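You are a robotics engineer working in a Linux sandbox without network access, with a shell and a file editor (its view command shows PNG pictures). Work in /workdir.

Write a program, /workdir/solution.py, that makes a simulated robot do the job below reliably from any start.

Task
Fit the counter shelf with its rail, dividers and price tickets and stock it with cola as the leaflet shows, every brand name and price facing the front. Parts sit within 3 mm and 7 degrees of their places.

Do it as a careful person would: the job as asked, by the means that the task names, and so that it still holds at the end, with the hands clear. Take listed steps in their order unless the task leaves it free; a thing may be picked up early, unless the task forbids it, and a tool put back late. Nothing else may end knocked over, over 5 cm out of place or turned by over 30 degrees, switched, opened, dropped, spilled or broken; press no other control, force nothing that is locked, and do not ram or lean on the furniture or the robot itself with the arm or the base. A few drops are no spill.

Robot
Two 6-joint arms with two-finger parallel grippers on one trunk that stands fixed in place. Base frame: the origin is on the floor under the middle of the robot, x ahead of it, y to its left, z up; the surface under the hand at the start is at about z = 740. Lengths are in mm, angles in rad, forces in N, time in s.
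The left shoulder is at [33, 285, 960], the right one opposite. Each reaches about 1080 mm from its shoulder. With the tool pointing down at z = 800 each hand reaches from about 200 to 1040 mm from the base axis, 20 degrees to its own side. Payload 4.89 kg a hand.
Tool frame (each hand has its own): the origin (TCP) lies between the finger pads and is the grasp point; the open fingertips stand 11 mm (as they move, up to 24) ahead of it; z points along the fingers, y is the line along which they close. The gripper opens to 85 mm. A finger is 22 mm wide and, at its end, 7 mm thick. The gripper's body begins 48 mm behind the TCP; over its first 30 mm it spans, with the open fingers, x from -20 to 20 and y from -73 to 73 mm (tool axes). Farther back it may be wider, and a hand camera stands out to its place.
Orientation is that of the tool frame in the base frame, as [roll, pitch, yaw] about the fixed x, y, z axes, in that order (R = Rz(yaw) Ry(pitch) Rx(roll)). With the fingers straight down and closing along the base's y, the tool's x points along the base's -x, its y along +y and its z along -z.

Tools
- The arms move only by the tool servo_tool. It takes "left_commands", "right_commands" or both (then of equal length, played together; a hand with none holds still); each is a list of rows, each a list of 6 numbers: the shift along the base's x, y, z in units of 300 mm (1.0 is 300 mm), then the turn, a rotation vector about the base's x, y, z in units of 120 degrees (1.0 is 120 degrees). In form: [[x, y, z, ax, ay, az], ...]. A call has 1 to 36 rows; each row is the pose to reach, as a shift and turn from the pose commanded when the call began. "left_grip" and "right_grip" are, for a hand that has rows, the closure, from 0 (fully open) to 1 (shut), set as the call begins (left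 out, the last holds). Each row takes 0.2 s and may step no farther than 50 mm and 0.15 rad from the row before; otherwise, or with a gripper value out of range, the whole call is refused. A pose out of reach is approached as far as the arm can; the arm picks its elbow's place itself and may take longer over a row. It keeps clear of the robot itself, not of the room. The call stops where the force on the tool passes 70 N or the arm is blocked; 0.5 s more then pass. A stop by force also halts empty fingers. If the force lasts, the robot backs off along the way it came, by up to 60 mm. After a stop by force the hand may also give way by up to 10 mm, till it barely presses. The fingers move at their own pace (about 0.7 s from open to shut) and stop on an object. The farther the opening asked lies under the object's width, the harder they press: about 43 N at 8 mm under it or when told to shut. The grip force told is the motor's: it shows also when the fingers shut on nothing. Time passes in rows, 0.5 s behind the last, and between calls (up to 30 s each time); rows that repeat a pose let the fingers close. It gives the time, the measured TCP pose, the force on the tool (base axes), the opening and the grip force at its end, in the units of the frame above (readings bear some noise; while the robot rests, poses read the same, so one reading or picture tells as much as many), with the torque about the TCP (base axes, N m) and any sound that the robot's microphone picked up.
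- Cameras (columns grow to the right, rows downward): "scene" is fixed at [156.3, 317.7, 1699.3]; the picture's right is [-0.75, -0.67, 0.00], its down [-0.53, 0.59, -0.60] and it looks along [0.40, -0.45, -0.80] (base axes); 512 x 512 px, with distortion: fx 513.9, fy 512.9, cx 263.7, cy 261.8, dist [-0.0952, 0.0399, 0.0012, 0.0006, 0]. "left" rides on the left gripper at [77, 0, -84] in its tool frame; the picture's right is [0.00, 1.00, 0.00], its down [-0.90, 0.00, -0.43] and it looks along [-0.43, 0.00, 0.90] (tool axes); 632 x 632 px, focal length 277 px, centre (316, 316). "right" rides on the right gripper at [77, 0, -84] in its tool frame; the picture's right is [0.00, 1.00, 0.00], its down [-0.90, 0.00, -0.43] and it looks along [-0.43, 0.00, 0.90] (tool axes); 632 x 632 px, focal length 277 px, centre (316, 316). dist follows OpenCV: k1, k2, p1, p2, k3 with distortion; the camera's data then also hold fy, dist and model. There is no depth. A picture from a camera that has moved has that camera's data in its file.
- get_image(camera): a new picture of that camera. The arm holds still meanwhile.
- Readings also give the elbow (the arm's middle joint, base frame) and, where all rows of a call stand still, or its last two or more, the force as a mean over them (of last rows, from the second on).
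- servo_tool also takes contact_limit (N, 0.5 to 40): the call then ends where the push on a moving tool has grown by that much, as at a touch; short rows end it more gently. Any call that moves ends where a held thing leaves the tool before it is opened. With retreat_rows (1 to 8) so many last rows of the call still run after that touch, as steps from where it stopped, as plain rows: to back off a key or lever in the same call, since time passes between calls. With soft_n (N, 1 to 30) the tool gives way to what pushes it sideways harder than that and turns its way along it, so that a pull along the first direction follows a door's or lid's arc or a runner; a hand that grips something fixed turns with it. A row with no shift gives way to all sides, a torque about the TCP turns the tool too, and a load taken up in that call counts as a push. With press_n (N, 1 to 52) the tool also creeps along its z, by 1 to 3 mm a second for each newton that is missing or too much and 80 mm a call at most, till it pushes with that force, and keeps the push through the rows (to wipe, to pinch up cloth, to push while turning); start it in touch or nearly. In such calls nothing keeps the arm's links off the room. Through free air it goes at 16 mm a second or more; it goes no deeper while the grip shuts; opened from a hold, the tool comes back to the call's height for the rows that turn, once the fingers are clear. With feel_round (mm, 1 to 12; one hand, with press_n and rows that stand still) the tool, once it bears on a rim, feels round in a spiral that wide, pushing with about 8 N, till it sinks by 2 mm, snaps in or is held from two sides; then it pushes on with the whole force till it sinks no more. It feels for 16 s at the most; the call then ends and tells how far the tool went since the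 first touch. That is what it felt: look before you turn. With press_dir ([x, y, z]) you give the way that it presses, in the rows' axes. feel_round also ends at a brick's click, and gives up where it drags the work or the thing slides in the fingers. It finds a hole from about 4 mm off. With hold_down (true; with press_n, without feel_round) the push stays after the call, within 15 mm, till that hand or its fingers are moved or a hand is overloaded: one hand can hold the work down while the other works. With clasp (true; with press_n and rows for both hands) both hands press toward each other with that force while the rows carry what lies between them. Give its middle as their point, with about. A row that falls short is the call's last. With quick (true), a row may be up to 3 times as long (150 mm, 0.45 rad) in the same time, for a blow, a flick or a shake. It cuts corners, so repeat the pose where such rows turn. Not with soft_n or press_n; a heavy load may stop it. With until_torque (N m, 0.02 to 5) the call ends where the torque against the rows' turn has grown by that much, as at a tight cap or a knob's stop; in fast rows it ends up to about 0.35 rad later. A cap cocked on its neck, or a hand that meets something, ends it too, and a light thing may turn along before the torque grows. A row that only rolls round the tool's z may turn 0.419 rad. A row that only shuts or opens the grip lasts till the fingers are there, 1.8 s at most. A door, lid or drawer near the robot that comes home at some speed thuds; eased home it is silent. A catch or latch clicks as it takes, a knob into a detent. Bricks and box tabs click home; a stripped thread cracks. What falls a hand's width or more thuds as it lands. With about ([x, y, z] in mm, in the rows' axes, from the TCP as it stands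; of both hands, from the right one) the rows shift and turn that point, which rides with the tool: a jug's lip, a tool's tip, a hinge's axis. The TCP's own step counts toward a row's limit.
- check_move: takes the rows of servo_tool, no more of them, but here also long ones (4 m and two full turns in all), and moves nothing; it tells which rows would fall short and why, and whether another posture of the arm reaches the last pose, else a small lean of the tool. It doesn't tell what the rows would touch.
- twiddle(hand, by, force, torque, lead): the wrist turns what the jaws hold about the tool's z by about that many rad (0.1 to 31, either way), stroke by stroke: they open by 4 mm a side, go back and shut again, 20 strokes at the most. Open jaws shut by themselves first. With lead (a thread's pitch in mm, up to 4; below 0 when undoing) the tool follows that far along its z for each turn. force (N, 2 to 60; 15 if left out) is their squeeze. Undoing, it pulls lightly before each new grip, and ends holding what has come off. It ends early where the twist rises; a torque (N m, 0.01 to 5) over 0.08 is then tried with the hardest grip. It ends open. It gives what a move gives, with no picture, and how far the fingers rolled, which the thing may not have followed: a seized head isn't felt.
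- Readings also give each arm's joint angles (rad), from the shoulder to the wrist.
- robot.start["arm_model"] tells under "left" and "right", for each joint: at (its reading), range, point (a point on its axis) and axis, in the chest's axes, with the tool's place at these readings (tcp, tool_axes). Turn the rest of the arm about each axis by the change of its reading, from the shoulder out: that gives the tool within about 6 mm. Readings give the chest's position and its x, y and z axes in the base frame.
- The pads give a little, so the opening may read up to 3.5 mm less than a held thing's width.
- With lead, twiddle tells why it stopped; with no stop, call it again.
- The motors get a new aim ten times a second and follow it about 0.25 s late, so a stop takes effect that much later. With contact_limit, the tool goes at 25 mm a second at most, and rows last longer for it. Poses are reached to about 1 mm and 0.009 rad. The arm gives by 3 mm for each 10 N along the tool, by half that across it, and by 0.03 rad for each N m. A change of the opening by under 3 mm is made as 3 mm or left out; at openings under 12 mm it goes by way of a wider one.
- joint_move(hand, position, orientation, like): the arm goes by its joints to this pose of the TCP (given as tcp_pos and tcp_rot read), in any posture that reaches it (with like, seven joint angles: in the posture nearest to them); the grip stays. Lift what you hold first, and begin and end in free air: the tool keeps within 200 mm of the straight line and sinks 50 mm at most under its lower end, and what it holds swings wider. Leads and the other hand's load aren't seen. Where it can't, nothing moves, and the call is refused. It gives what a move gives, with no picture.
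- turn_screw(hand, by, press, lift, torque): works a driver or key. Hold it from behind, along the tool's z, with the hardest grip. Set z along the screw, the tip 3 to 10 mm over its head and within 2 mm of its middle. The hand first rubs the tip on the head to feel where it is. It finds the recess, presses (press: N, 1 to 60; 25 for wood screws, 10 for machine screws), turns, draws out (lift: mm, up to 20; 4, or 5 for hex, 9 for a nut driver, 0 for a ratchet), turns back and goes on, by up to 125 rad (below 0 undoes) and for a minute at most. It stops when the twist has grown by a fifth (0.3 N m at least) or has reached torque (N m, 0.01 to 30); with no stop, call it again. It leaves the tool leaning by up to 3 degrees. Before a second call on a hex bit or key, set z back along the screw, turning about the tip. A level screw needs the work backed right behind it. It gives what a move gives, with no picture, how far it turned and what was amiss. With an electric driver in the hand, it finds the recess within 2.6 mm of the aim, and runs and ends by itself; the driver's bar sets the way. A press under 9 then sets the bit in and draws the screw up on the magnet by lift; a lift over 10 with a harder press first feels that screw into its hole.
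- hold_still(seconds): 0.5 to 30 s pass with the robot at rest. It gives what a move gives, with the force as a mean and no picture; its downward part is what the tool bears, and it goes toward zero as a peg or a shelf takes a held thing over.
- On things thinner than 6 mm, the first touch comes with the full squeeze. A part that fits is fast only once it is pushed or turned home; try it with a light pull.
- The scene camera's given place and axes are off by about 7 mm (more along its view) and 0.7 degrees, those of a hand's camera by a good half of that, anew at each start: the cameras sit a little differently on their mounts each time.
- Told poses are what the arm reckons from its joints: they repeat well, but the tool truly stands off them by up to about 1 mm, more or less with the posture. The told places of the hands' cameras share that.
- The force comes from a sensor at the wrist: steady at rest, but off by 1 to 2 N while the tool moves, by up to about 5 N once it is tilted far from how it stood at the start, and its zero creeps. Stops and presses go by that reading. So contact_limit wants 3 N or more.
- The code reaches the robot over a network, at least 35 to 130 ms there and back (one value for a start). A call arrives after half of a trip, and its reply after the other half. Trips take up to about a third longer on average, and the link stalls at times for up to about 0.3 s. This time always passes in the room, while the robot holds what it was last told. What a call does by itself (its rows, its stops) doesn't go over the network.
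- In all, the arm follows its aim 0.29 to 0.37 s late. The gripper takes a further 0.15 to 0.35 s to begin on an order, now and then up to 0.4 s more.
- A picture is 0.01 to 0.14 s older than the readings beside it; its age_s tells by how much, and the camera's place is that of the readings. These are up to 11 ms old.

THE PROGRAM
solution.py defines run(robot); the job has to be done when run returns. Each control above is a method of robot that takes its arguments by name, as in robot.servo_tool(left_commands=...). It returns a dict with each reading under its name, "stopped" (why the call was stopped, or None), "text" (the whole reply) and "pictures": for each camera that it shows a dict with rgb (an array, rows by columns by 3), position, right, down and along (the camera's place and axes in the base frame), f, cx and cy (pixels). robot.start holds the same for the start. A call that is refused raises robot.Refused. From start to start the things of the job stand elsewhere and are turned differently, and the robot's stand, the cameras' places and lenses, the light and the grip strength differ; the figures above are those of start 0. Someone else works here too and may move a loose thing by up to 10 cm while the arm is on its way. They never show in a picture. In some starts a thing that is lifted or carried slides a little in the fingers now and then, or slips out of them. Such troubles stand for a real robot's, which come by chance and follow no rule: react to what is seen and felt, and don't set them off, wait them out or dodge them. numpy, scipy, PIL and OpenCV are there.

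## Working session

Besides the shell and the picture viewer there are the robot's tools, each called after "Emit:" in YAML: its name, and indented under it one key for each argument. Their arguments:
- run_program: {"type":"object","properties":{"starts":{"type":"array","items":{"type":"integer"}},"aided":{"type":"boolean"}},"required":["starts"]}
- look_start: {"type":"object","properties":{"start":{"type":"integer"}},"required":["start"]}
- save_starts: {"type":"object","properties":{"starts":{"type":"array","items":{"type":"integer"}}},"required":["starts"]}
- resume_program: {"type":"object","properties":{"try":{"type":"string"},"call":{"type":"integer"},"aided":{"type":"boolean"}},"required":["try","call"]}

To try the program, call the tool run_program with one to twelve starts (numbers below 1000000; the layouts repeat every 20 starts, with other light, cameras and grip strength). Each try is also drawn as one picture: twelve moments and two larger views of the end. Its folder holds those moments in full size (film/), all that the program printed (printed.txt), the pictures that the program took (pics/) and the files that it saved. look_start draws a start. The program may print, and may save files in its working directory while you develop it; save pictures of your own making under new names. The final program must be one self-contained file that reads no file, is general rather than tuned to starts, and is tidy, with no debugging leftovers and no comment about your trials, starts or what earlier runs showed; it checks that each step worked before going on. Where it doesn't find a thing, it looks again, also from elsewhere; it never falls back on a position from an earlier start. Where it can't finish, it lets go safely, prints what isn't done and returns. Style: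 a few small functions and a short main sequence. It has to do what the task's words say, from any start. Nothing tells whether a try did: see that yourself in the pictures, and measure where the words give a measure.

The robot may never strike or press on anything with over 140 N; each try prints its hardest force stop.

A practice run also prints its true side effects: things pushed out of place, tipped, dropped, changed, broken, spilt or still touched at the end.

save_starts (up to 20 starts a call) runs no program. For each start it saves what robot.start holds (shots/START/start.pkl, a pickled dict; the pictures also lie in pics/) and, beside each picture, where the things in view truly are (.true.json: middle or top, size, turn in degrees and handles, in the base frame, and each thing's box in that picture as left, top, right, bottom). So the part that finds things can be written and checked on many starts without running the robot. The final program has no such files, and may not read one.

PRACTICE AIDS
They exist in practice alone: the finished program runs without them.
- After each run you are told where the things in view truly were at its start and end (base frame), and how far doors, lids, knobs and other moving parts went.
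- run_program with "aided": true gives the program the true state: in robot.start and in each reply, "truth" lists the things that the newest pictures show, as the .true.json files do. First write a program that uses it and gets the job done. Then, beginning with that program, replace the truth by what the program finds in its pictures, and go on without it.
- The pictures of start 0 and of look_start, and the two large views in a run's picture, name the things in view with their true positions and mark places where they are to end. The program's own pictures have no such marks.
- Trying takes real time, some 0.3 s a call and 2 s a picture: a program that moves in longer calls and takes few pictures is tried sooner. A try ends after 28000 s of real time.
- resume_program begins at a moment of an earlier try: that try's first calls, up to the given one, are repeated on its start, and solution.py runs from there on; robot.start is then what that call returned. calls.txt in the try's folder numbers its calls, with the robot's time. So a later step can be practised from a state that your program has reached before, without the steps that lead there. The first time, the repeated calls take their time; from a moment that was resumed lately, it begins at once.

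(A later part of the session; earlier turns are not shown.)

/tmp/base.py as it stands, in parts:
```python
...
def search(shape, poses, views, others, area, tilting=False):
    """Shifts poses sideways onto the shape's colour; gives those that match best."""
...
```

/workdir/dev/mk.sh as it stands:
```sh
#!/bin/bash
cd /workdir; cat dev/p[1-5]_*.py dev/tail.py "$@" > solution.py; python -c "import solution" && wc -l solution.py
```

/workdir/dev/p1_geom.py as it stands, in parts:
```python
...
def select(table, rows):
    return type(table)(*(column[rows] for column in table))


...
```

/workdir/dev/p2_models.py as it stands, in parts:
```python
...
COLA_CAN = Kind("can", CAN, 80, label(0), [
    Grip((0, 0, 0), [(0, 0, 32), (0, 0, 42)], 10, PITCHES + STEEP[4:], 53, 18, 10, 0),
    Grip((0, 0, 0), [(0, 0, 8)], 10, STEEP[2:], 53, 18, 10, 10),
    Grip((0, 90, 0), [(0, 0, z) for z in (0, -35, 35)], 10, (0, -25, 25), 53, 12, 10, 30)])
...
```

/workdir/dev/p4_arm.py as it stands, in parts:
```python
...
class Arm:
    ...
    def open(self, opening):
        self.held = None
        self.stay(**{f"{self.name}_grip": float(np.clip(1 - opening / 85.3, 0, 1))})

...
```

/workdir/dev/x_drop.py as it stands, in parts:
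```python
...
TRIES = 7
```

```bash
cd /workdir; python - <<'EOF'
import glob,re,collections,numpy as np
S=collections.defaultdict(list)
for f in glob.glob('runs/02[2-6]*/log.txt'):
    L=open(f).read().split('\n')
    for a,b in zip(L,L[1:]):
        m=re.search(r'measure (.*?) (False|\d\.\d+)',b)
        if ' taken ' in a and m: S[m[1]].append(0 if m[2]=='False' else float(m[2]))
for k,v in S.items(): print(k,len(v),np.percentile(v,[0,2,5,10,50,100]).round(2))
EOF
sed -n '236,258p' runs/026_start63/calls.txt | cut -c1-200; grep -n -E "DROP|ASIDE|PUT|taken|TROUBLE" runs/026_start63/log.txt | cut -c1-150 | awk '!/does not show|has moved/' 
```

```text
rail 15 [0.27 0.28 0.3  0.35 0.58 0.69]
divider 16 [0.23 0.27 0.32 0.36 0.52 0.66]
can 55 [0.   0.37 0.39 0.44 0.53 0.63]
bottle 70 [0.   0.16 0.17 0.2  0.28 0.41]
yellow ticket 16 [0.23 0.27 0.33 0.36 0.5  0.72]
green ticket 12 [0.4  0.4  0.41 0.43 0.58 0.74]
236 378.0 s servo_tool
237 378.1 s get_image
238 378.4 s check_move
239 379.3 s servo_tool
240 383.3 s servo_tool
241 385.3 s servo_tool
242 392.8 s check_move
243 394.9 s servo_tool
244 395.0 s check_move
245 397.6 s servo_tool
246 397.7 s check_move
247 400.7 s servo_tool
248 400.7 s check_move
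249 402.1 s servo_tool
250 402.4 s check_move
251 407.2 s servo_tool
252 407.3 s check_move
253 408.9 s servo_tool
254 409.0 s get_image
255 409.1 s get_image
256 410.1 s check_move
257 414.9 s servo_tool
258 415.0 s check_move
19:[80 128s 266s]   taken [ 538.7 -160.3  770.5] r[0. 0. 4.] 0.86 4.9 ERR [-1.3 -0.3 -0.5] yaw -0.0 tilt 0.0/0
25:[114 165s 306s] PUT rail  [0.21]
27:[126 190s 332s]   taken [ 841.2 -252.   807. ] r[  0.   -0.  -32.8] 0.75 52.8 ERR [-0.8  0.   0. ] yaw -0.8 tilt 0.0/0
28:[130 199s 348s] DROP can [ 805.2 -207.3  966.6] r[  0.    0.2 -23.5]
29:[132 202s 350s] TROUBLE the can slipped out support 0.75
51:[241 385s 592s]   taken [ 792.8 -283.6  765.8] r[90.   3.5 -4.4] 0.74 52.8 ERR [-0.2 -0.6 -0.2] yaw 90.4 tilt 90.0/90
343:[937 1472s 2286s] TROUBLE the can slipped out support 0.83
365:[1044 1643s 2465s]   taken [ 645.5 -330.6  765.8] r[ 52.2 -73.8 -15.3] 0.61 52.5 ERR [-0.5  0.4 -0.2] yaw -90.5 tilt 90.0/90
367:[1046 1648s 2474s] TROUBLE the can slipped out support 0.61
389:[1155 1826s 2661s]   taken [ 648.1 -328.3  765.8] r[ 51.3 -74.3 -14.7] 0.74 52.8 ERR [-0.9 -0.3 -0.2] yaw -90.7 tilt 90.0/90
392:[1177 1856s 2699s] TROUBLE the left arm would not get there support 0.14
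411:[1263 1986s 2827s]   taken [ 666.9 -443.8  807. ] r[-0.  -0.  91.9] 0.72 52.8 ERR [-1.1  0.2  0. ] yaw -0.1 tilt 0.0/0
417:[1291 2029s 2875s] PUT can  [0.22]
419:[1307 2060s 2904s]   taken [872.6 141.3 838. ] r[   0.    -0.  -134.9] 0.36 30.4 ERR [-0.4 -0.7 -0. ] yaw 0.1 tilt 0.0/0
420:[1311 2069s 2923s] DROP bottle [852.1 122.3 903.8] r[  -0.1    0.1 -117.3]
421:[1313 2073s 2926s] TROUBLE the bottle slipped out support 0.36
444:[1418 2259s 3148s]   taken [976.4 117.1 767.1] r[-34.9  84.5 -30.6] 0.31 52.8 ERR [-3.6 -1.9  2.1] yaw -92.2 tilt 90.0/91
448:[1445 2300s 3202s] ASIDE bottle
453:[1483 2357s 3251s]   taken [511.1 101.9 767.1] r[-50.7  74.3  -1.1] 0.33 53.1 ERR [-1.9 -2.1  3.1] yaw -91.4 tilt 90.0/91
457:[1504 2384s 3283s] ASIDE bottle
459:[1516 2403s 3298s]   taken [508.8 102.1 838. ] r[  0.   0. -63.] 0.39 31.3 ERR [-1.2  0.1  0. ] yaw -2.0 tilt 0.0/0
465:[1542 2435s 3334s] PUT bottle  [0.11]
467:[1552 2450s 3347s]   taken [831.1 239.4 838. ] r[-0. -0. 49.] 0.50 31.3 ERR [-0.9 -0.6 -0. ] yaw -2.0 tilt 0.0/0
468:[1556 2456s 3355s] DROP bottle [759.8 222.9 971.8] r[ 0.1  0.1 33.4]
469:[1558 2459s 3357s] TROUBLE the bottle slipped out support 0.50
492:[1661 2625s 3523s]   taken [847.2 309.5 767.1] r[-115.3    9.9 -112.7] 0.50 53.1 ERR [-1.8 -1.5  0.1] yaw 90.2 tilt 90.0/91
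494:[1677 2645s 3547s] ASIDE bottle
501:[1704 2681s 3593s] ASIDE bottle
506:[1746 2743s 3646s]   taken [628.5 302.9 767.1] r[-115.     9.8 -112.3] 0.42 51.6 ERR [-0.5 -1.1  0.1] yaw 90.6 tilt 90.0/91
```

```bash
cd /workdir; cat > /tmp/cfg.py <<'EOF'
_DROPS={}; _ROWS=(2,9); _ONLY=[0,4,5]; TRIES=8
COLA_CAN.grasps = select(COLA_CAN.grasps, COLA_CAN.grasps.pinch[:, 2] != 8)
EOF
dev/mk.sh dev/x_drop.py /tmp/cfg.py; sed -n '198,206p' runs/026_start63/calls.txt
```

```text
1671 solution.py
198 279.2 s get_image
199 279.5 s check_move
200 284.3 s servo_tool
201 284.4 s check_move
202 285.8 s servo_tool
203 315.9 s check_move
204 319.3 s servo_tool
205 319.4 s check_move
206 321.0 s servo_tool
```

Emit:
resume_program:
  try: "026_start63"
  call: 202
  aided: true

```text
start 63: the program ran to its end; ended at 863 s after 384 calls; force stops 0; side effects: none; picture: runs/027_start63/film.png
truly, at the start (base frame, mm): front rail middle [539.0, -160.0, 770.0], turned -86.0 degrees; shelf divider middle [497.0, -70.0, 778.0], turned -86.0 degrees; shelf divider middle [510.0, -254.0, 778.0], turned -86.0 degrees; shelf divider middle [460.0, -65.0, 778.0], turned -86.0 degrees; yellow price ticket middle [477.0, -304.0, 773.0], turned -86.0 degrees; green price ticket middle [470.0, -210.0, 773.0], turned -86.0 degrees; small cola bottle middle [874.0, 142.0, 838.0], turned 135.0 degrees; small cola bottle middle [832.0, 240.0, 838.0], turned -39.0 degrees; small cola bottle middle [846.0, 364.0, 838.0], turned -3.0 degrees; small cola bottle middle [565.0, 388.0, 838.0], turned 89.0 degrees; slim cola can middle [523.0, -402.0, 807.0], turned 136.0 degrees; slim cola can middle [777.0, -476.0, 807.0], turned 162.0 degrees; slim cola can middle [842.0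, -252.0, 807.0], turned -122.0 degrees; slim cola can middle [730.0, -291.0, 807.0], turned -109.0 degrees; counter shelf middle [677.0, -50.0, 790.0], turned -90.0 degrees; slotted block middle [503.0, -162.0, 750.0], turned -86.0 degrees
truly, at the end (base frame, mm): front rail middle [632.0, -49.0, 792.0], turned -90.0 degrees; shelf divider middle [497.0, -70.0, 778.0], turned -86.0 degrees; shelf divider middle [510.0, -254.0, 778.0], turned -86.0 degrees; shelf divider middle [460.0, -65.0, 778.0], turned -86.0 degrees; yellow price ticket middle [477.0, -304.0, 773.0], turned -86.0 degrees; green price ticket middle [470.0, -210.0, 773.0], turned -86.0 degrees; small cola bottle middle [874.0, 142.0, 838.0], turned 135.0 degrees; small cola bottle middle [832.0, 240.0, 838.0], turned -39.0 degrees; small cola bottle middle [846.0, 364.0, 838.0], turned -3.0 degrees; small cola bottle middle [565.0, 388.0, 838.0], turned 89.0 degrees; slim cola can middle [523.0, -402.0, 807.0], turned 136.0 degrees; slim cola can middle [777.0, -476.0, 807.0], turned 162.0 degrees; slim cola can middle [728.0, -179.0, 837.0], turned -90.0 degrees; slim cola can middle [728.0, -94.0, 837.0], turned -90.0 degrees
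Looking again: the can slipped out.
Not done: divider at (20.4, 86), divider at (20.4, 0), divider at (20.4, -86), bottle at (50.5, 43), bottle at (50.5, 129), can at (-9.5, -43), can at (-9.5, -129), bottle at (-9.5, 43), bottle at (-9.5, 129), yellow ticket at (-79.5, 86), green ticket at (-79.5, -86)
```

```bash
cd /workdir; grep -n -E "DROP|ASIDE|PUT|taken|TROUBLE|PLAN|measure can.* [123] ERR" runs/027_start63/log.txt | cut -c1-210
```

```text
19:[91 423s 342s]   measure can 0.40 [ 792.5 -283.7  765.8] r[89.9  4.4 -5.1] [0.43, 0.42, 0.21, 0.4] lead 18 3 ERR [-0.5 -0.7 -1.2] yaw 89.6 tilt 90.0/90
20:[91 423s 351s] PLAN can [ 792.5 -283.7  765.8] r[89.9  4.4 -5.1] ('right', 'tilts 30 59', 53.0, '[ 629.6 -357.5  807. ] r[ 0.  0. 60.]')
21:[91 423s 353s] PLAN can [ 629.6 -357.5  807. ] r[ 0.  0. 60.] ('right', 'tilts 0 0', 53.0, '[726.4 -94.2 837. ] r[ 0.  0. -0.]')
22:[105 456s 375s]   taken [ 792.9 -283.7  765.8] r[89.9  4.3 -5.1] 0.75 52.8 ERR [-1.1 -0.7 -0.2] yaw 89.5 tilt 90.0/90
23:[119 479s 404s]   measure can 0.44 [ 628.5 -364.6  851.7] r[-22.2 -12.4  57. ] [0.07, 0.3, 0.08, 0.24, 0.44] lead 38 2 ERR [-1.5  0.4 -1.3] yaw 1.0 tilt 24.4/25
24:[123 486s 411s] ASIDE can
25:[123 486s 411s] PLAN can [ 628.5 -364.6  851.7] r[-22.2 -12.4  57. ] ('right', 'tilts 60 35', 53.0, '[ 629.6 -357.5  807. ] r[ 0.  0. 90.]')
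26:[123 486s 414s] PLAN can [ 629.6 -357.5  807. ] r[ 0.  0. 90.] ('right', 'tilts 0 0', 53.0, '[726.4 -94.2 837. ] r[ 0.  0. -0.]')
27:[133 501s 430s]   measure can 0.46 [ 617.8 -358.5  850.3] r[-0.4 -0.  89.1] [0.59, 0.39, 0.59, 0.21, 0.2] lead 42 2 ERR [-1.2 -0.5 -0.7] yaw 0.1 tilt 0.4/1
29:[152 522s 449s]   measure can 0.65 [ 629.8 -357.2  807. ] r[ 0. -0. 89.] [0.68, 0.67, 0.65, 0.65] lead 40 2 ERR [-2.2 -1.2  0. ] yaw -1.0 tilt 0.0/0
30:[152 522s 449s] ASIDE can
31:[152 522s 452s] PLAN can [ 728.7 -291.9  807. ] r[  0.    0.  -19.7] ('right', 'tilts 0 0', 53.0, '[726.4 -94.2 837. ] r[ 0.  0. -0.]')
32:[164 542s 465s]   taken [ 728.3 -291.1  807. ] r[  0.    0.  -19.7] 0.66 52.5 ERR [-1.7 -0.1  0. ] yaw -0.7 tilt 0.0/0
33:[176 556s 483s]   measure can 0.53 [714.2 -94.4 916.4] r[-0.3  0.1  0.1] [0.52, 0.52, 0.42, 0.24, 0.22] lead 41 2 ERR [-0.8 -0.4  0.4] yaw 0.1 tilt 0.3/0
37:[190 575s 501s]   measure can 0.58 [726.7 -94.3 837. ] r[-0.  0. -0.] [0.57, 0.58, 0.56, 0.58] lead 23 2 ERR [-1.3 -0.3  0. ] yaw -0.0 tilt 0.0/0
38:[190 575s 501s] PUT can  [0.15]
39:[190 575s 504s] PLAN can [ 629.8 -357.2  807. ] r[ 0. -0. 89.] ('right', 'tilts 0 0', 53.0, '[ 726.3 -180.1  837. ] r[ 0.  0. -0.]')
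40:[204 597s 521s]   taken [ 631.5 -356.7  807. ] r[ 0. -0. 89.] 0.71 52.5 ERR [-0.5 -0.7  0. ] yaw -1.0 tilt 0.0/0
42:[206 600s 527s] TROUBLE the can slipped out support 0.71
60:[278 686s 619s] PLAN can [ 632.1 -357.7  807. ] r[ 0.  -0.  92.1] ('right', 'tilts 0 0', 53.0, '[ 726.3 -180.2  837. ] r[ 0.  0. -0.]')
61:[288 724s 644s]   taken [ 632.5 -357.2  807. ] r[ 0.  -0.  92.1] 0.73 52.8 ERR [-0.5 -0.2  0. ] yaw -0.9 tilt 0.0/0
62:[298 738s 662s]   measure can 0.51 [ 713.9 -179.8  918.1] r[0.1 0.1 1.1] [0.56, 0.56, 0.55, 0.28, 0.26] lead 29 2 ERR [-1.1  0.2  0.1] yaw 0.1 tilt 0.2/0
66:[310 757s 679s]   measure can 0.57 [ 727.  -179.9  837. ] r[ 0. -0.  0.] [0.55, 0.59, 0.56, 0.57] lead 14 2 ERR [-1.  -0.9  0. ] yaw 0.0 tilt 0.0/0
67:[310 757s 679s] PUT can  [0.2]
```

```bash
cd /workdir; cat dev/p[1-5]_*.py > solution.py; python -c "import solution"; awk 'length>120' solution.py | wc -l; python -m pyflakes solution.py 2>&1 | head
```

```text
0
python3.13: No module named pyflakes
```

Emit:
run_program:
  starts: [112,113,114,115,116,117,118,119,128,130,131,129]

```text
start 112: the program ran to its end; ended at 1090 s after 768 calls; force stops 0; side effects: none; picture: runs/028_start112/film.png
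truly, at the start (base frame, mm): front rail middle [436.0, -54.0, 770.0], turned -83.0 degrees; shelf divider middle [388.0, 33.0, 778.0], turned -83.0 degrees; shelf divider middle [412.0, -149.0, 778.0], turned -83.0 degrees; shelf divider middle [352.0, 36.0, 778.0], turned -83.0 degrees; yellow price ticket middle [382.0, -202.0, 773.0], turned -83.0 degrees; green price ticket middle [370.0, -107.0, 773.0], turned -83.0 degrees; small cola bottle middle [739.0, 268.0, 838.0], turned 89.0 degrees; small cola bottle middle [574.0, 355.0, 838.0], turned -156.0 degrees; small cola bottle middle [529.0, 241.0, 838.0], turned 25.0 degrees; small cola bottle middle [365.0, 281.0, 838.0], turned 113.0 degrees; slim cola can middle [430.0, -347.0, 807.0], turned 51.0 degrees; slim cola can middle [558.0, -363.0, 807.0], turned 86.0 degrees; slim cola can middle [537.0, -280.0, 807.0], turned 74.0 degrees; slim cola can middle [694.0, -329.0, 807.0], turned -55.0 degrees; leaflet middle [932.0, -111.0, 873.0], turned -85.0 degrees; counter shelf middle [577.0, 0.0, 790.0], turned -90.0 degrees
truly, at the end (base frame, mm): front rail middle [532.0, 1.0, 792.0], turned -90.0 degrees; shelf divider middle [598.0, 86.0, 800.0], turned 0.0 degrees; shelf divider middle [598.0, 0.0, 800.0], turned 180.0 degrees; shelf divider middle [598.0, -86.0, 800.0], turned 180.0 degrees; yellow price ticket middle [498.0, 86.0, 771.0], turned -90.0 degrees; green price ticket middle [498.0, -86.0, 771.0], turned -90.0 degrees; small cola bottle middle [627.0, 130.0, 868.0], turned -90.0 degrees; small cola bottle middle [567.0, 44.0, 868.0], turned -89.0 degrees; small cola bottle middle [628.0, 44.0, 868.0], turned -89.0 degrees; small cola bottle middle [566.0, 129.0, 868.0], turned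 -88.0 degrees; slim cola can middle [567.0, -128.0, 837.0], turned -90.0 degrees; slim cola can middle [567.0, -43.0, 837.0], turned -89.0 degrees; slim cola can middle [627.0, -42.0, 837.0], turned -88.0 degrees; slim cola can middle [628.0, -129.0, 837.0], turned -89.0 degrees
The shelf is fitted and stocked.

start 113: the program ran to its end; ended at 1024 s after 747 calls; force stops 0; side effects: none; picture: runs/028_start113/film.png
truly, at the start (base frame, mm): front rail middle [436.0, -5.0, 770.0], turned -93.0 degrees; shelf divider middle [404.0, 88.0, 778.0], turned -93.0 degrees; shelf divider middle [395.0, -95.0, 778.0], turned -93.0 degrees; shelf divider middle [369.0, 98.0, 778.0], turned -93.0 degrees; yellow price ticket middle [357.0, -141.0, 773.0], turned -93.0 degrees; green price ticket middle [362.0, -47.0, 773.0], turned -93.0 degrees; small cola bottle middle [732.0, 184.0, 838.0], turned 57.0 degrees; small cola bottle middle [641.0, 384.0, 838.0], turned 102.0 degrees; small cola bottle middle [427.0, 269.0, 838.0], turned 4.0 degrees; small cola bottle middle [554.0, 420.0, 838.0], turned 89.0 degrees; slim cola can middle [722.0, -294.0, 807.0], turned 41.0 degrees; slim cola can middle [410.0, -343.0, 807.0], turned -7.0 degrees; slim cola can middle [592.0, -270.0, 807.0], turned -155.0 degrees; slim cola can middle [412.0, -236.0, 807.0], turned -73.0 degrees; counter shelf middle [577.0, 0.0, 790.0], turned -90.0 degrees; slotted block middle [400.0, -3.0, 750.0], turned -93.0 degrees
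truly, at the end (base frame, mm): front rail middle [532.0, 1.0, 792.0], turned -90.0 degrees; shelf divider middle [598.0, 86.0, 800.0], turned -180.0 degrees; shelf divider middle [598.0, 0.0, 800.0], turned -180.0 degrees; shelf divider middle [598.0, -86.0, 800.0], turned 0.0 degrees; yellow price ticket middle [498.0, 86.0, 771.0], turned -90.0 degrees; green price ticket middle [498.0, -86.0, 771.0], turned -90.0 degrees; small cola bottle middle [627.0, 44.0, 868.0], turned -92.0 degrees; small cola bottle middle [567.0, 43.0, 868.0], turned -91.0 degrees; small cola bottle middle [627.0, 128.0, 868.0], turned -93.0 degrees; small cola bottle middle [569.0, 130.0, 868.0], turned -93.0 degrees; slim cola can middle [627.0, -127.0, 837.0], turned -90.0 degrees; slim cola can middle [567.0, -128.0, 837.0], turned -89.0 degrees; slim cola can middle [627.0, -43.0, 837.0], turned -89.0 degrees; slim cola can middle [567.0, -43.0, 837.0], turned -88.0 degrees
The shelf is fitted and stocked.

start 114: the program ran to its end; ended at 998 s after 744 calls; force stops 0; side effects: none; picture: runs/028_start114/film.png
truly, at the start (base frame, mm): front rail middle [419.0, -41.0, 770.0], turned -92.0 degrees; shelf divider middle [386.0, 52.0, 778.0], turned -92.0 degrees; shelf divider middle [381.0, -132.0, 778.0], turned -92.0 degrees; shelf divider middle [351.0, 61.0, 778.0], turned -92.0 degrees; yellow price ticket middle [343.0, -179.0, 773.0], turned -92.0 degrees; green price ticket middle [346.0, -84.0, 773.0], turned -92.0 degrees; small cola bottle middle [648.0, 187.0, 838.0], turned -89.0 degrees; small cola bottle middle [752.0, 40.0, 838.0], turned -120.0 degrees; small cola bottle middle [532.0, 222.0, 838.0], turned -125.0 degrees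; small cola bottle middle [663.0, 305.0, 838.0], turned 88.0 degrees; slim cola can middle [466.0, -396.0, 807.0], turned 73.0 degrees; slim cola can middle [629.0, -365.0, 807.0], turned -67.0 degrees; slim cola can middle [448.0, -516.0, 807.0], turned -62.0 degrees; slim cola can middle [774.0, -346.0, 807.0], turned -111.0 degrees; counter shelf middle [577.0, -100.0, 790.0], turned -90.0 degrees; leaflet middle [938.0, -132.0, 873.0], turned -86.0 degrees
truly, at the end (base frame, mm): front rail middle [532.0, -99.0, 792.0], turned -90.0 degrees; shelf divider middle [598.0, -14.0, 800.0], turned 0.0 degrees; shelf divider middle [599.0, -100.0, 800.0], turned 0.0 degrees; shelf divider middle [598.0, -185.0, 800.0], turned 180.0 degrees; yellow price ticket middle [498.0, -14.0, 771.0], turned -90.0 degrees; green price ticket middle [498.0, -186.0, 771.0], turned -90.0 degrees; small cola bottle middle [627.0, 30.0, 868.0], turned -87.0 degrees; small cola bottle middle [626.0, -57.0, 868.0], turned -90.0 degrees; small cola bottle middle [566.0, -57.0, 868.0], turned -90.0 degrees; small cola bottle middle [567.0, 29.0, 868.0], turned -90.0 degrees; slim cola can middle [568.0, -143.0, 837.0], turned -90.0 degrees; slim cola can middle [628.0, -142.0, 837.0], turned -90.0 degrees; slim cola can middle [568.0, -229.0, 837.0], turned -90.0 degrees; slim cola can middle [628.0, -229.0, 837.0], turned -90.0 degrees
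The shelf is fitted and stocked.

start 115: the program ran to its end; ended at 1062 s after 756 calls; force stops 0; side effects: none; picture: runs/028_start115/film.png
truly, at the start (base frame, mm): front rail middle [486.0, 94.0, 770.0], turned -82.0 degrees; shelf divider middle [438.0, 180.0, 778.0], turned -82.0 degrees; shelf divider middle [463.0, -2.0, 778.0], turned -82.0 degrees; shelf divider middle [401.0, 183.0, 778.0], turned -82.0 degrees; yellow price ticket middle [434.0, -54.0, 773.0], turned -82.0 degrees; green price ticket middle [421.0, 40.0, 773.0], turned -82.0 degrees; small cola bottle middle [795.0, 134.0, 838.0], turned -90.0 degrees; small cola bottle middle [777.0, 310.0, 838.0], turned 52.0 degrees; small cola bottle middle [659.0, 502.0, 838.0], turned 95.0 degrees; small cola bottle middle [440.0, 421.0, 838.0], turned 81.0 degrees; slim cola can middle [752.0, -188.0, 807.0], turned -17.0 degrees; slim cola can middle [453.0, -352.0, 807.0], turned 178.0 degrees; slim cola can middle [637.0, -195.0, 807.0], turned -82.0 degrees; slim cola can middle [777.0, -78.0, 807.0], turned 51.0 degrees; counter shelf middle [627.0, 50.0, 790.0], turned -90.0 degrees; slotted block middle [451.0, 89.0, 750.0], turned -82.0 degrees
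truly, at the end (base frame, mm): front rail middle [582.0, 51.0, 792.0], turned 90.0 degrees; shelf divider middle [648.0, 136.0, 800.0], turned 0.0 degrees; shelf divider middle [648.0, 50.0, 800.0], turned 0.0 degrees; shelf divider middle [648.0, -36.0, 800.0], turned 180.0 degrees; yellow price ticket middle [548.0, 136.0, 771.0], turned -90.0 degrees; green price ticket middle [548.0, -36.0, 771.0], turned -90.0 degrees; small cola bottle middle [677.0, 93.0, 868.0], turned -90.0 degrees; small cola bottle middle [677.0, 180.0, 868.0], turned -88.0 degrees; small cola bottle middle [618.0, 179.0, 868.0], turned -86.0 degrees; small cola bottle middle [617.0, 94.0, 868.0], turned -87.0 degrees; slim cola can middle [618.0, 8.0, 837.0], turned -89.0 degrees; slim cola can middle [617.0, -79.0, 837.0], turned -90.0 degrees; slim cola can middle [677.0, -79.0, 837.0], turned -89.0 degrees; slim cola can middle [678.0, 8.0, 837.0], turned -90.0 degrees
The shelf is fitted and stocked.

start 116: the program ran to its end; ended at 1060 s after 747 calls; force stops 0; side effects: none; picture: runs/028_start116/film.png
truly, at the start (base frame, mm): front rail middle [594.0, -15.0, 770.0], turned -87.0 degrees; shelf divider middle [554.0, 75.0, 778.0], turned -87.0 degrees; shelf divider middle [563.0, -109.0, 778.0], turned -87.0 degrees; shelf divider middle [517.0, 81.0, 778.0], turned -87.0 degrees; yellow price ticket middle [530.0, -158.0, 773.0], turned -87.0 degrees; green price ticket middle [525.0, -63.0, 773.0], turned -87.0 degrees; small cola bottle middle [583.0, 259.0, 838.0], turned -107.0 degrees; small cola bottle middle [689.0, 242.0, 838.0], turned 58.0 degrees; small cola bottle middle [941.0, 206.0, 838.0], turned 178.0 degrees; small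 cola bottle middle [797.0, 408.0, 838.0], turned 17.0 degrees; slim cola can middle [653.0, -281.0, 807.0], turned -96.0 degrees; slim cola can middle [843.0, -296.0, 807.0], turned -17.0 degrees; slim cola can middle [720.0, -371.0, 807.0], turned 118.0 degrees; slim cola can middle [580.0, -375.0, 807.0], turned 76.0 degrees; slotted block middle [558.0, -17.0, 750.0], turned -87.0 degrees; counter shelf middle [727.0, 0.0, 790.0], turned -90.0 degrees
truly, at the end (base frame, mm): front rail middle [682.0, 1.0, 792.0], turned -90.0 degrees; shelf divider middle [748.0, 86.0, 800.0], turned 0.0 degrees; shelf divider middle [748.0, 0.0, 800.0], turned 180.0 degrees; shelf divider middle [748.0, -86.0, 800.0], turned -180.0 degrees; yellow price ticket middle [648.0, 86.0, 771.0], turned -90.0 degrees; green price ticket middle [648.0, -86.0, 771.0], turned -90.0 degrees; small cola bottle middle [717.0, 43.0, 868.0], turned -88.0 degrees; small cola bottle middle [776.0, 43.0, 868.0], turned -88.0 degrees; small cola bottle middle [777.0, 130.0, 868.0], turned -90.0 degrees; small cola bottle middle [717.0, 129.0, 868.0], turned -88.0 degrees; slim cola can middle [776.0, -129.0, 837.0], turned -88.0 degrees; slim cola can middle [778.0, -43.0, 837.0], turned -89.0 degrees; slim cola can middle [716.0, -42.0, 837.0], turned -89.0 degrees; slim cola can middle [716.0, -128.0, 837.0], turned -89.0 degrees
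The shelf is fitted and stocked.

start 117: the program ran to its end; ended at 1205 s after 812 calls; force stops 0; side effects: none; picture: runs/028_start117/film.png
truly, at the start (base frame, mm): front rail middle [538.0, -119.0, 770.0], turned -90.0 degrees; shelf divider middle [502.0, -27.0, 778.0], turned -90.0 degrees; shelf divider middle [502.0, -211.0, 778.0], turned -90.0 degrees; shelf divider middle [466.0, -19.0, 778.0], turned -90.0 degrees; yellow price ticket middle [466.0, -259.0, 773.0], turned -90.0 degrees; green price ticket middle [466.0, -164.0, 773.0], turned -90.0 degrees; small cola bottle middle [716.0, 366.0, 838.0], turned -33.0 degrees; small cola bottle middle [902.0, 162.0, 838.0], turned 75.0 degrees; small cola bottle middle [506.0, 166.0, 838.0], turned -8.0 degrees; small cola bottle middle [710.0, 239.0, 838.0], turned -106.0 degrees; slim cola can middle [840.0, -122.0, 807.0], turned -39.0 degrees; slim cola can middle [771.0, -406.0, 807.0], turned 62.0 degrees; slim cola can middle [639.0, -440.0, 807.0], turned 19.0 degrees; slim cola can middle [517.0, -474.0, 807.0], turned 81.0 degrees; slotted block middle [502.0, -119.0, 750.0], turned -90.0 degrees; counter shelf middle [677.0, -100.0, 790.0], turned -90.0 degrees
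truly, at the end (base frame, mm): front rail middle [632.0, -100.0, 792.0], turned -90.0 degrees; shelf divider middle [698.0, -14.0, 800.0], turned -180.0 degrees; shelf divider middle [698.0, -100.0, 800.0], turned -180.0 degrees; shelf divider middle [698.0, -186.0, 800.0], turned -180.0 degrees; yellow price ticket middle [598.0, -14.0, 771.0], turned -90.0 degrees; green price ticket middle [598.0, -186.0, 771.0], turned -90.0 degrees; small cola bottle middle [667.0, 29.0, 868.0], turned -89.0 degrees; small cola bottle middle [728.0, -57.0, 868.0], turned -91.0 degrees; small cola bottle middle [667.0, -57.0, 868.0], turned -90.0 degrees; small cola bottle middle [727.0, 30.0, 868.0], turned -88.0 degrees; slim cola can middle [727.0, -142.0, 837.0], turned -88.0 degrees; slim cola can middle [727.0, -229.0, 837.0], turned -89.0 degrees; slim cola can middle [668.0, -142.0, 837.0], turned -89.0 degrees; slim cola can middle [668.0, -229.0, 837.0], turned -90.0 degrees
Looking again: the bottle slipped out.
The shelf is fitted and stocked.

start 118: the program ran to its end; ended at 1032 s after 739 calls; force stops 0; side effects: none; picture: runs/028_start118/film.png
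truly, at the start (base frame, mm): front rail middle [527.0, 2.0, 770.0], turned -89.0 degrees; shelf divider middle [490.0, 94.0, 778.0], turned -89.0 degrees; shelf divider middle [492.0, -90.0, 778.0], turned -89.0 degrees; shelf divider middle [454.0, 101.0, 778.0], turned -89.0 degrees; yellow price ticket middle [457.0, -139.0, 773.0], turned -89.0 degrees; green price ticket middle [456.0, -44.0, 773.0], turned -89.0 degrees; small cola bottle middle [843.0, 330.0, 838.0], turned 62.0 degrees; small cola bottle middle [550.0, 290.0, 838.0], turned 65.0 degrees; small cola bottle middle [843.0, 210.0, 838.0], turned 155.0 degrees; small cola bottle middle [665.0, 431.0, 838.0], turned -157.0 degrees; slim cola can middle [853.0, -112.0, 807.0], turned 49.0 degrees; slim cola can middle [616.0, -258.0, 807.0], turned 127.0 degrees; slim cola can middle [571.0, -362.0, 807.0], turned -66.0 degrees; slim cola can middle [824.0, -238.0, 807.0], turned 17.0 degrees; slotted block middle [491.0, 2.0, 750.0], turned -89.0 degrees; counter shelf middle [677.0, 0.0, 790.0], turned -90.0 degrees
truly, at the end (base frame, mm): front rail middle [632.0, 0.0, 792.0], turned -90.0 degrees; shelf divider middle [698.0, 86.0, 800.0], turned -180.0 degrees; shelf divider middle [698.0, 0.0, 800.0], turned 180.0 degrees; shelf divider middle [698.0, -86.0, 800.0], turned 0.0 degrees; yellow price ticket middle [598.0, 86.0, 771.0], turned -90.0 degrees; green price ticket middle [598.0, -86.0, 771.0], turned -90.0 degrees; small cola bottle middle [728.0, 128.0, 868.0], turned -89.0 degrees; small cola bottle middle [667.0, 44.0, 868.0], turned -89.0 degrees; small cola bottle middle [727.0, 43.0, 868.0], turned -89.0 degrees; small cola bottle middle [667.0, 129.0, 868.0],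 turned -86.0 degrees; slim cola can middle [727.0, -43.0, 837.0], turned -90.0 degrees; slim cola can middle [667.0, -43.0, 837.0], turned -90.0 degrees; slim cola can middle [667.0, -129.0, 837.0], turned -89.0 degrees; slim cola can middle [727.0, -128.0, 837.0], turned -90.0 degrees
The shelf is fitted and stocked.

start 119: the program ran to its end; ended at 1538 s after 1088 calls; force stops 0; side effects: none; picture: runs/028_start119/film.png
truly, at the start (base frame, mm): front rail middle [448.0, 49.0, 770.0], turned -89.0 degrees; shelf divider middle [410.0, 140.0, 778.0], turned -89.0 degrees; shelf divider middle [414.0, -44.0, 778.0], turned -89.0 degrees; shelf divider middle [374.0, 147.0, 778.0], turned -89.0 degrees; yellow price ticket middle [379.0, -93.0, 773.0], turned -89.0 degrees; green price ticket middle [377.0, 2.0, 773.0], turned -89.0 degrees; small cola bottle middle [649.0, 350.0, 838.0], turned -94.0 degrees; small cola bottle middle [622.0, 526.0, 838.0], turned 83.0 degrees; small cola bottle middle [772.0, 236.0, 838.0], turned -90.0 degrees; small cola bottle middle [499.0, 402.0, 838.0], turned -46.0 degrees; slim cola can middle [406.0, -264.0, 807.0], turned -102.0 degrees; slim cola can middle [559.0, -333.0, 807.0], turned 88.0 degrees; slim cola can middle [456.0, -185.0, 807.0], turned -75.0 degrees; slim cola can middle [424.0, -375.0, 807.0], turned -110.0 degrees; counter shelf middle [577.0, 50.0, 790.0], turned -90.0 degrees; slotted block middle [412.0, 48.0, 750.0], turned -89.0 degrees
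truly, at the end (base frame, mm): front rail middle [531.0, 51.0, 792.0], turned -90.0 degrees; shelf divider middle [598.0, 136.0, 800.0], turned -180.0 degrees; shelf divider middle [598.0, 51.0, 800.0], turned 180.0 degrees; shelf divider middle [598.0, -36.0, 800.0], turned 0.0 degrees; yellow price ticket middle [498.0, 136.0, 771.0], turned -90.0 degrees; green price ticket middle [498.0, -36.0, 771.0], turned -90.0 degrees; small cola bottle middle [628.0, 179.0, 868.0], turned -91.0 degrees; small cola bottle middle [568.0, 180.0, 868.0], turned -93.0 degrees; small cola bottle middle [628.0, 93.0, 868.0], turned -91.0 degrees; small cola bottle middle [568.0, 94.0, 868.0], turned -88.0 degrees; slim cola can middle [567.0, 8.0, 837.0], turned -88.0 degrees; slim cola can middle [628.0, -78.0, 837.0], turned -89.0 degrees; slim cola can middle [628.0, 8.0, 837.0], turned -87.0 degrees; slim cola can middle [569.0, -78.0, 837.0], turned -88.0 degrees
Looking again: the can slipped out.
Looking again: the bottle slipped out.
Looking again: the bottle slipped out.
Looking again: the bottle is not where it was put.
The shelf is fitted and stocked.

start 128: the program ran to its end; ended at 1192 s after 828 calls; force stops 0; side effects: none; picture: runs/028_start128/film.png
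truly, at the start (base frame, mm): front rail middle [536.0, 50.0, 770.0], turned -90.0 degrees; shelf divider middle [500.0, 142.0, 778.0], turned -90.0 degrees; shelf divider middle [500.0, -42.0, 778.0], turned -90.0 degrees; shelf divider middle [464.0, 150.0, 778.0], turned -90.0 degrees; yellow price ticket middle [464.0, -90.0, 773.0], turned -90.0 degrees; green price ticket middle [464.0, 5.0, 773.0], turned -90.0 degrees; small cola bottle middle [519.0, 317.0, 838.0], turned -140.0 degrees; small cola bottle middle [653.0, 364.0, 838.0], turned -37.0 degrees; small cola bottle middle [828.0, -43.0, 838.0], turned -145.0 degrees; small cola bottle middle [593.0, 516.0, 838.0], turned 129.0 degrees; slim cola can middle [588.0, -225.0, 807.0], turned -79.0 degrees; slim cola can middle [715.0, -342.0, 807.0], turned 87.0 degrees; slim cola can middle [808.0, -181.0, 807.0], turned -8.0 degrees; slim cola can middle [479.0, -309.0, 807.0], turned 74.0 degrees; slotted block middle [500.0, 50.0, 750.0], turned -90.0 degrees; counter shelf middle [677.0, 50.0, 790.0], turned -90.0 degrees
truly, at the end (base frame, mm): front rail middle [633.0, 50.0, 792.0], turned 90.0 degrees; shelf divider middle [698.0, 136.0, 800.0], turned 0.0 degrees; shelf divider middle [698.0, 50.0, 800.0], turned 0.0 degrees; shelf divider middle [697.0, -36.0, 800.0], turned 180.0 degrees; yellow price ticket middle [598.0, 136.0, 771.0], turned -90.0 degrees; green price ticket middle [598.0, -36.0, 771.0], turned -90.0 degrees; small cola bottle middle [666.0, 92.0, 868.0], turned -94.0 degrees; small cola bottle middle [727.0, 93.0, 868.0], turned -93.0 degrees; small cola bottle middle [727.0, 178.0, 868.0], turned -90.0 degrees; small cola bottle middle [668.0, 178.0, 868.0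], turned -89.0 degrees; slim cola can middle [727.0, -79.0, 837.0], turned -89.0 degrees; slim cola can middle [667.0, 7.0, 837.0], turned -90.0 degrees; slim cola can middle [728.0, 7.0, 837.0], turned -88.0 degrees; slim cola can middle [668.0, -79.0, 837.0], turned -89.0 degrees
Looking again: the yellow ticket slipped out.
The shelf is fitted and stocked.

start 130: the program ran to its end; ended at 1039 s after 762 calls; force stops 0; side effects: none; picture: runs/028_start130/film.png
truly, at the start (base frame, mm): front rail middle [514.0, -15.0, 770.0], turned -91.0 degrees; shelf divider middle [479.0, 78.0, 778.0], turned -91.0 degrees; shelf divider middle [476.0, -106.0, 778.0], turned -91.0 degrees; shelf divider middle [444.0, 86.0, 778.0], turned -91.0 degrees; yellow price ticket middle [440.0, -154.0, 773.0], turned -91.0 degrees; green price ticket middle [441.0, -59.0, 773.0], turned -91.0 degrees; small cola bottle middle [838.0, 195.0, 838.0], turned -36.0 degrees; small cola bottle middle [892.0, 325.0, 838.0], turned 173.0 degrees; small cola bottle middle [441.0, 255.0, 838.0], turned 15.0 degrees; small cola bottle middle [566.0, 340.0, 838.0], turned 67.0 degrees; slim cola can middle [719.0, -490.0, 807.0], turned 129.0 degrees; slim cola can middle [575.0, -318.0, 807.0], turned 174.0 degrees; slim cola can middle [488.0, -317.0, 807.0], turned -138.0 degrees; slim cola can middle [722.0, -261.0, 807.0], turned 160.0 degrees; slotted block middle [478.0, -14.0, 750.0], turned -91.0 degrees; counter shelf middle [677.0, 0.0, 790.0], turned -90.0 degrees
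truly, at the end (base frame, mm): front rail middle [632.0, 1.0, 792.0], turned -90.0 degrees; shelf divider middle [698.0, 86.0, 800.0], turned -180.0 degrees; shelf divider middle [698.0, 0.0, 800.0], turned 180.0 degrees; shelf divider middle [698.0, -86.0, 800.0], turned 0.0 degrees; yellow price ticket middle [598.0, 86.0, 771.0], turned -90.0 degrees; green price ticket middle [598.0, -86.0, 771.0], turned -90.0 degrees; small cola bottle middle [728.0, 43.0, 868.0], turned -87.0 degrees; small cola bottle middle [728.0, 130.0, 868.0], turned -89.0 degrees; small cola bottle middle [668.0, 43.0, 868.0], turned -88.0 degrees; small cola bottle middle [668.0, 130.0, 868.0], turned -88.0 degrees; slim cola can middle [668.0, -129.0, 837.0], turned -89.0 degrees; slim cola can middle [727.0, -129.0, 837.0], turned -89.0 degrees; slim cola can middle [668.0, -44.0, 837.0], turned -90.0 degrees; slim cola can middle [728.0, -43.0, 837.0], turned -90.0 degrees
The shelf is fitted and stocked.

start 131: the program ran to its end; ended at 1153 s after 851 calls; force stops 0; side effects: none; picture: runs/028_start131/film.png
truly, at the start (base frame, mm): front rail middle [546.0, -51.0, 770.0], turned -91.0 degrees; shelf divider middle [512.0, 41.0, 778.0], turned -91.0 degrees; shelf divider middle [508.0, -143.0, 778.0], turned -91.0 degrees; shelf divider middle [476.0, 50.0, 778.0], turned -91.0 degrees; yellow price ticket middle [472.0, -190.0, 773.0], turned -91.0 degrees; green price ticket middle [473.0, -95.0, 773.0], turned -91.0 degrees; small cola bottle middle [662.0, 260.0, 838.0], turned -57.0 degrees; small cola bottle middle [860.0, 446.0, 838.0], turned 124.0 degrees; small cola bottle middle [842.0, 76.0, 838.0], turned -92.0 degrees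; small cola bottle middle [806.0, 256.0, 838.0], turned -109.0 degrees; slim cola can middle [537.0, -336.0, 807.0], turned -70.0 degrees; slim cola can middle [783.0, -424.0, 807.0], turned 135.0 degrees; slim cola can middle [709.0, -344.0, 807.0], turned 89.0 degrees; slim cola can middle [786.0, -239.0, 807.0], turned 21.0 degrees; slotted block middle [510.0, -51.0, 750.0], turned -91.0 degrees; counter shelf middle [677.0, 0.0, 790.0], turned -90.0 degrees
truly, at the end (base frame, mm): front rail middle [632.0, 1.0, 792.0], turned -90.0 degrees; shelf divider middle [698.0, 86.0, 800.0], turned 0.0 degrees; shelf divider middle [699.0, -86.0, 800.0], turned 0.0 degrees; shelf divider middle [698.0, 0.0, 800.0], turned -180.0 degrees; yellow price ticket middle [599.0, 87.0, 771.0], turned -90.0 degrees; green price ticket middle [598.0, -86.0, 771.0], turned -90.0 degrees; small cola bottle middle [728.0, 130.0, 868.0], turned -84.0 degrees; small cola bottle middle [668.0, 130.0, 868.0], turned -84.0 degrees; small cola bottle middle [727.0, 44.0, 868.0], turned -84.0 degrees; small cola bottle middle [667.0, 45.0, 868.0], turned -87.0 degrees; slim cola can middle [667.0, -43.0, 837.0], turned -90.0 degrees; slim cola can middle [667.0, -128.0, 837.0], turned -91.0 degrees; slim cola can middle [728.0, -128.0, 837.0], turned -91.0 degrees; slim cola can middle [728.0, -43.0, 837.0], turned -91.0 degrees
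Looking again: the divider is not where it was put.
The shelf is fitted and stocked.

start 129: the program ran to its end; ended at 1050 s after 738 calls; force stops 0; side effects: none; picture: runs/028_start129/film.png
truly, at the start (base frame, mm): front rail middle [469.0, -103.0, 770.0], turned -91.0 degrees; shelf divider middle [434.0, -10.0, 778.0], turned -91.0 degrees; shelf divider middle [432.0, -194.0, 778.0], turned -91.0 degrees; shelf divider middle [398.0, -2.0, 778.0], turned -91.0 degrees; yellow price ticket middle [395.0, -242.0, 773.0], turned -91.0 degrees; green price ticket middle [396.0, -147.0, 773.0], turned -91.0 degrees; small cola bottle middle [800.0, 129.0, 838.0], turned 71.0 degrees; small cola bottle middle [421.0, 134.0, 838.0], turned 21.0 degrees; small cola bottle middle [501.0, 254.0, 838.0], turned 93.0 degrees; small cola bottle middle [770.0, 44.0, 838.0], turned 89.0 degrees; slim cola can middle [675.0, -340.0, 807.0], turned -171.0 degrees; slim cola can middle [861.0, -337.0, 807.0], turned 108.0 degrees; slim cola can middle [772.0, -277.0, 807.0], turned -21.0 degrees; slim cola can middle [672.0, -520.0, 807.0], turned -69.0 degrees; counter shelf middle [627.0, -100.0, 790.0], turned -90.0 degrees; slotted block middle [433.0, -102.0, 750.0], turned -91.0 degrees
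truly, at the end (base frame, mm): front rail middle [582.0, -99.0, 792.0], turned -90.0 degrees; shelf divider middle [648.0, -14.0, 800.0], turned 0.0 degrees; shelf divider middle [648.0, -100.0, 800.0], turned -180.0 degrees; shelf divider middle [648.0, -186.0, 800.0], turned -180.0 degrees; yellow price ticket middle [548.0, -14.0, 771.0], turned -90.0 degrees; green price ticket middle [548.0, -186.0, 771.0], turned -90.0 degrees; small cola bottle middle [677.0, 30.0, 868.0], turned -90.0 degrees; small cola bottle middle [616.0, -57.0, 868.0], turned -89.0 degrees; small cola bottle middle [618.0, 30.0, 868.0], turned -89.0 degrees; small cola bottle middle [677.0, -57.0, 868.0], turned -91.0 degrees; slim cola can middle [678.0, -229.0, 837.0], turned -89.0 degrees; slim cola can middle [618.0, -143.0, 837.0], turned -89.0 degrees; slim cola can middle [678.0, -143.0, 837.0], turned -90.0 degrees; slim cola can middle [618.0, -229.0, 837.0], turned -90.0 degrees
The shelf is fitted and stocked.
```

View /workdir/runs/028_start131/film.png

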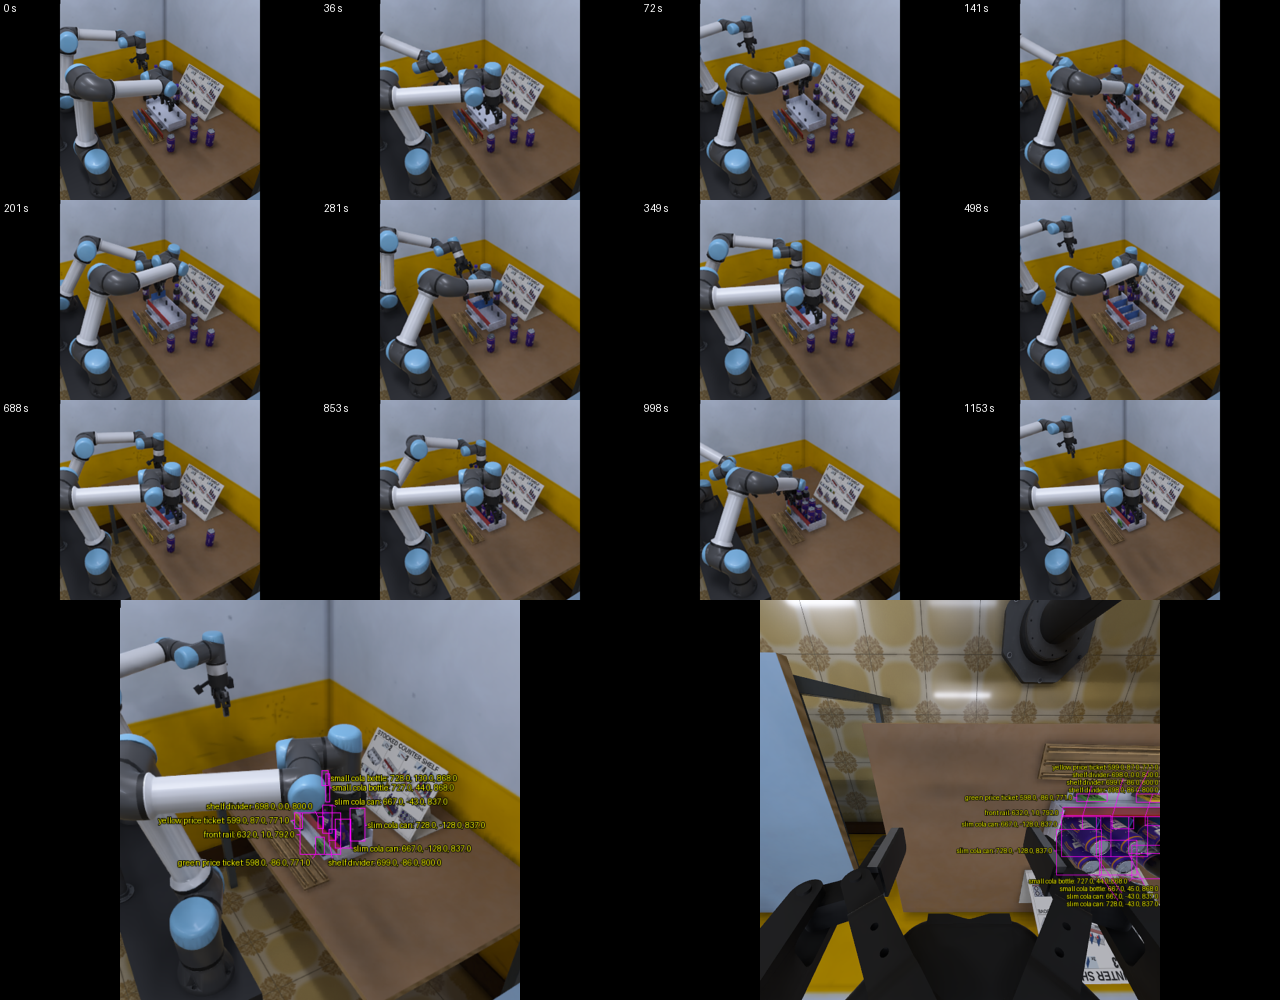

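```bash
cd /workdir; cp solution.py /tmp/solution_028.py; mkdir -p /tmp/bak28; cp dev/p[1-5]_*.py /tmp/bak28/; ls runs/028_start131 runs/028_start131/film; ls runs/028_start131/pics | grep png | tr '\n' ' '; cat runs/028_start131/pics/$(ls runs/028_start131/pics | grep json | sed -n 20p)
```

```text
runs/028_start131:
calls.txt
film
film.png
pics
printed.txt
solution.py

runs/028_start131/film:
00_0s.png
01_36s.png
02_72s.png
03_141s.png
04_201s.png
05_281s.png
06_349s.png
07_498s.png
08_688s.png
09_853s.png
10_998s.png
11_1153s.png
000_left.png 000_right.png 000_scene.png 010_left.png 014_left.png 017_left.png 023_right.png 026_right.png 030_right.png 039_left.png 044_left.png 048_left.png 054_left.png 062_right.png 068_right.png 072_right.png 078_right.png 091_right.png 106_left.png 107_right.png 135_left.png 136_right.png 152_left.png 168_right.png 169_left.png 196_right.png 197_left.png 210_right.png 226_left.png 227_right.png 257_left.png 258_right.png 272_left.png 276_left.png 279_left.png 284_right.png 287_right.png 290_right.png 298_left.png 303_left.png 306_left.png 312_left.png 319_right.png 324_right.png 327_right.png 333_right.png 346_left.png 360_right.png 361_left.png 387_right.png 388_left.png 401_right.png 416_left.png 417_right.png 430_left.png 431_right.png 444_right.png 460_left.png 461_right.png 479_left.png 480_right.png 492_left.png 509_right.png 510_left.png 528_right.png 529_left.png 537_left.png 551_right.png 552_left.png 567_right.png 568_left.png 579_right.png 595_left.png 596_right.png 612_left.png 613_right.png 625_right.png 638_left.png 639_right.png 649_left.png 650_right.png 662_left.png 679_right.png 680_left.png 697_right.png 698_left.png 709_left.png 724_right.png 725_left.png 740_right.png 741_left.png 752_right.png 770_left.png 771_right.png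 785_left.png 786_right.png 799_right.png 814_left.png 815_right.png 825_left.png 826_right.png 842_left.png 845_left.png 848_left.png 853_right.png 856_right.png 859_right.png 866_left.png 871_left.png 874_left.png 879_left.png 887_right.png 892_right.png 895_right.png 900_right.png {"position": [619.3, -76.8, 982.9], "right": [-1.0, -0.0008, -0.0005], "down": [-0.0009, 0.9009, 0.4339], "along": [0.0001, 0.4339, -0.9009], "f": 277.2, "cx": 316.0, "cy": 316.0, "age_s": 0.039}
```

```bash
cd /workdir; tail -8 runs/028_start131/calls.txt; grep -c get_image runs/028_start131/calls.txt; grep get_image runs/028_start131/calls.txt | awk '{printf "%s ", $1}'; echo; cat dev/t53.py
```

```text
844 1123.0 s servo_tool
845 1123.1 s get_image
846 1123.4 s check_move
847 1128.1 s servo_tool
848 1128.2 s check_move
849 1129.9 s servo_tool
850 1151.2 s servo_tool
851 1152.5 s servo_tool
112
9 12 15 20 23 26 33 38 41 46 53 58 61 66 76 89 90 115 116 130 144 145 170 171 183 197 198 227 228 241 244 247 252 255 258 265 270 273 278 285 290 293 298 310 323 324 349 350 362 376 377 390 391 403 418 419 436 437 449 465 466 483 484 492 505 506 521 522 532 548 549 564 565 577 590 591 600 601 613 629 630 647 648 658 673 674 689 690 700 718 719 733 734 746 761 762 772 773 788 791 794 799 802 805 812 817 820 825 832 837 840 845 
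exec(open("/workdir/dev/off.py").read())
import json
MOUNT=np.eye(4); MOUNT[:3,:3]=Rotation.from_matrix(np.array([[0,1,0],[-.9,0,-.43],[-.43,0,.9]]).T).as_matrix(); MOUNT[:3,3]=[77,0,-84]
def shots(run):
    out=[]
    for f in sorted(glob.glob(f'/workdir/runs/{run}/pics/*.json')):
        if 'scene' in f or 'true' in f: continue
        j=json.load(open(f)); n,h=os.path.basename(f)[:-5].split('_')
        cam=frame(j['position'],turn_of(np.array([j[k] for k in('right','down','along')]).T)); out.append((int(n),h,cam@inv(MOUNT),f[:-5]+'.png',j))
    return out
def sheet(run,ns,ncol,f='/workdir/pics/a.png'):
    ims=[]
    for n,h,p,png,j in shots(run):
        if n in ns:
            im=cv2.imread(png)[::-1,::-1][110:560,90:540].copy(); cv2.putText(im,'%d %s'%(n,h),(5,15),0,.5,(0,0,255),2); ims.append(im)
    mont(ims,ncol,f)
if __name__=='__main__':
    for n,h,p,png,j in shots(sys.argv[1]):
        if int(sys.argv[2])<=n<=int(sys.argv[3]): print(n,h,origin(p).round(),'tilt %.0f'%tilt_of(p,-1),turn_of(p@inv(DOWN)).round())
```

```bash
cd /workdir; dev/mk.sh; df -h /workdir | tail -1
```

```text
1637 solution.py
/dev/vda        252G  3.3G   78G   5% /
```

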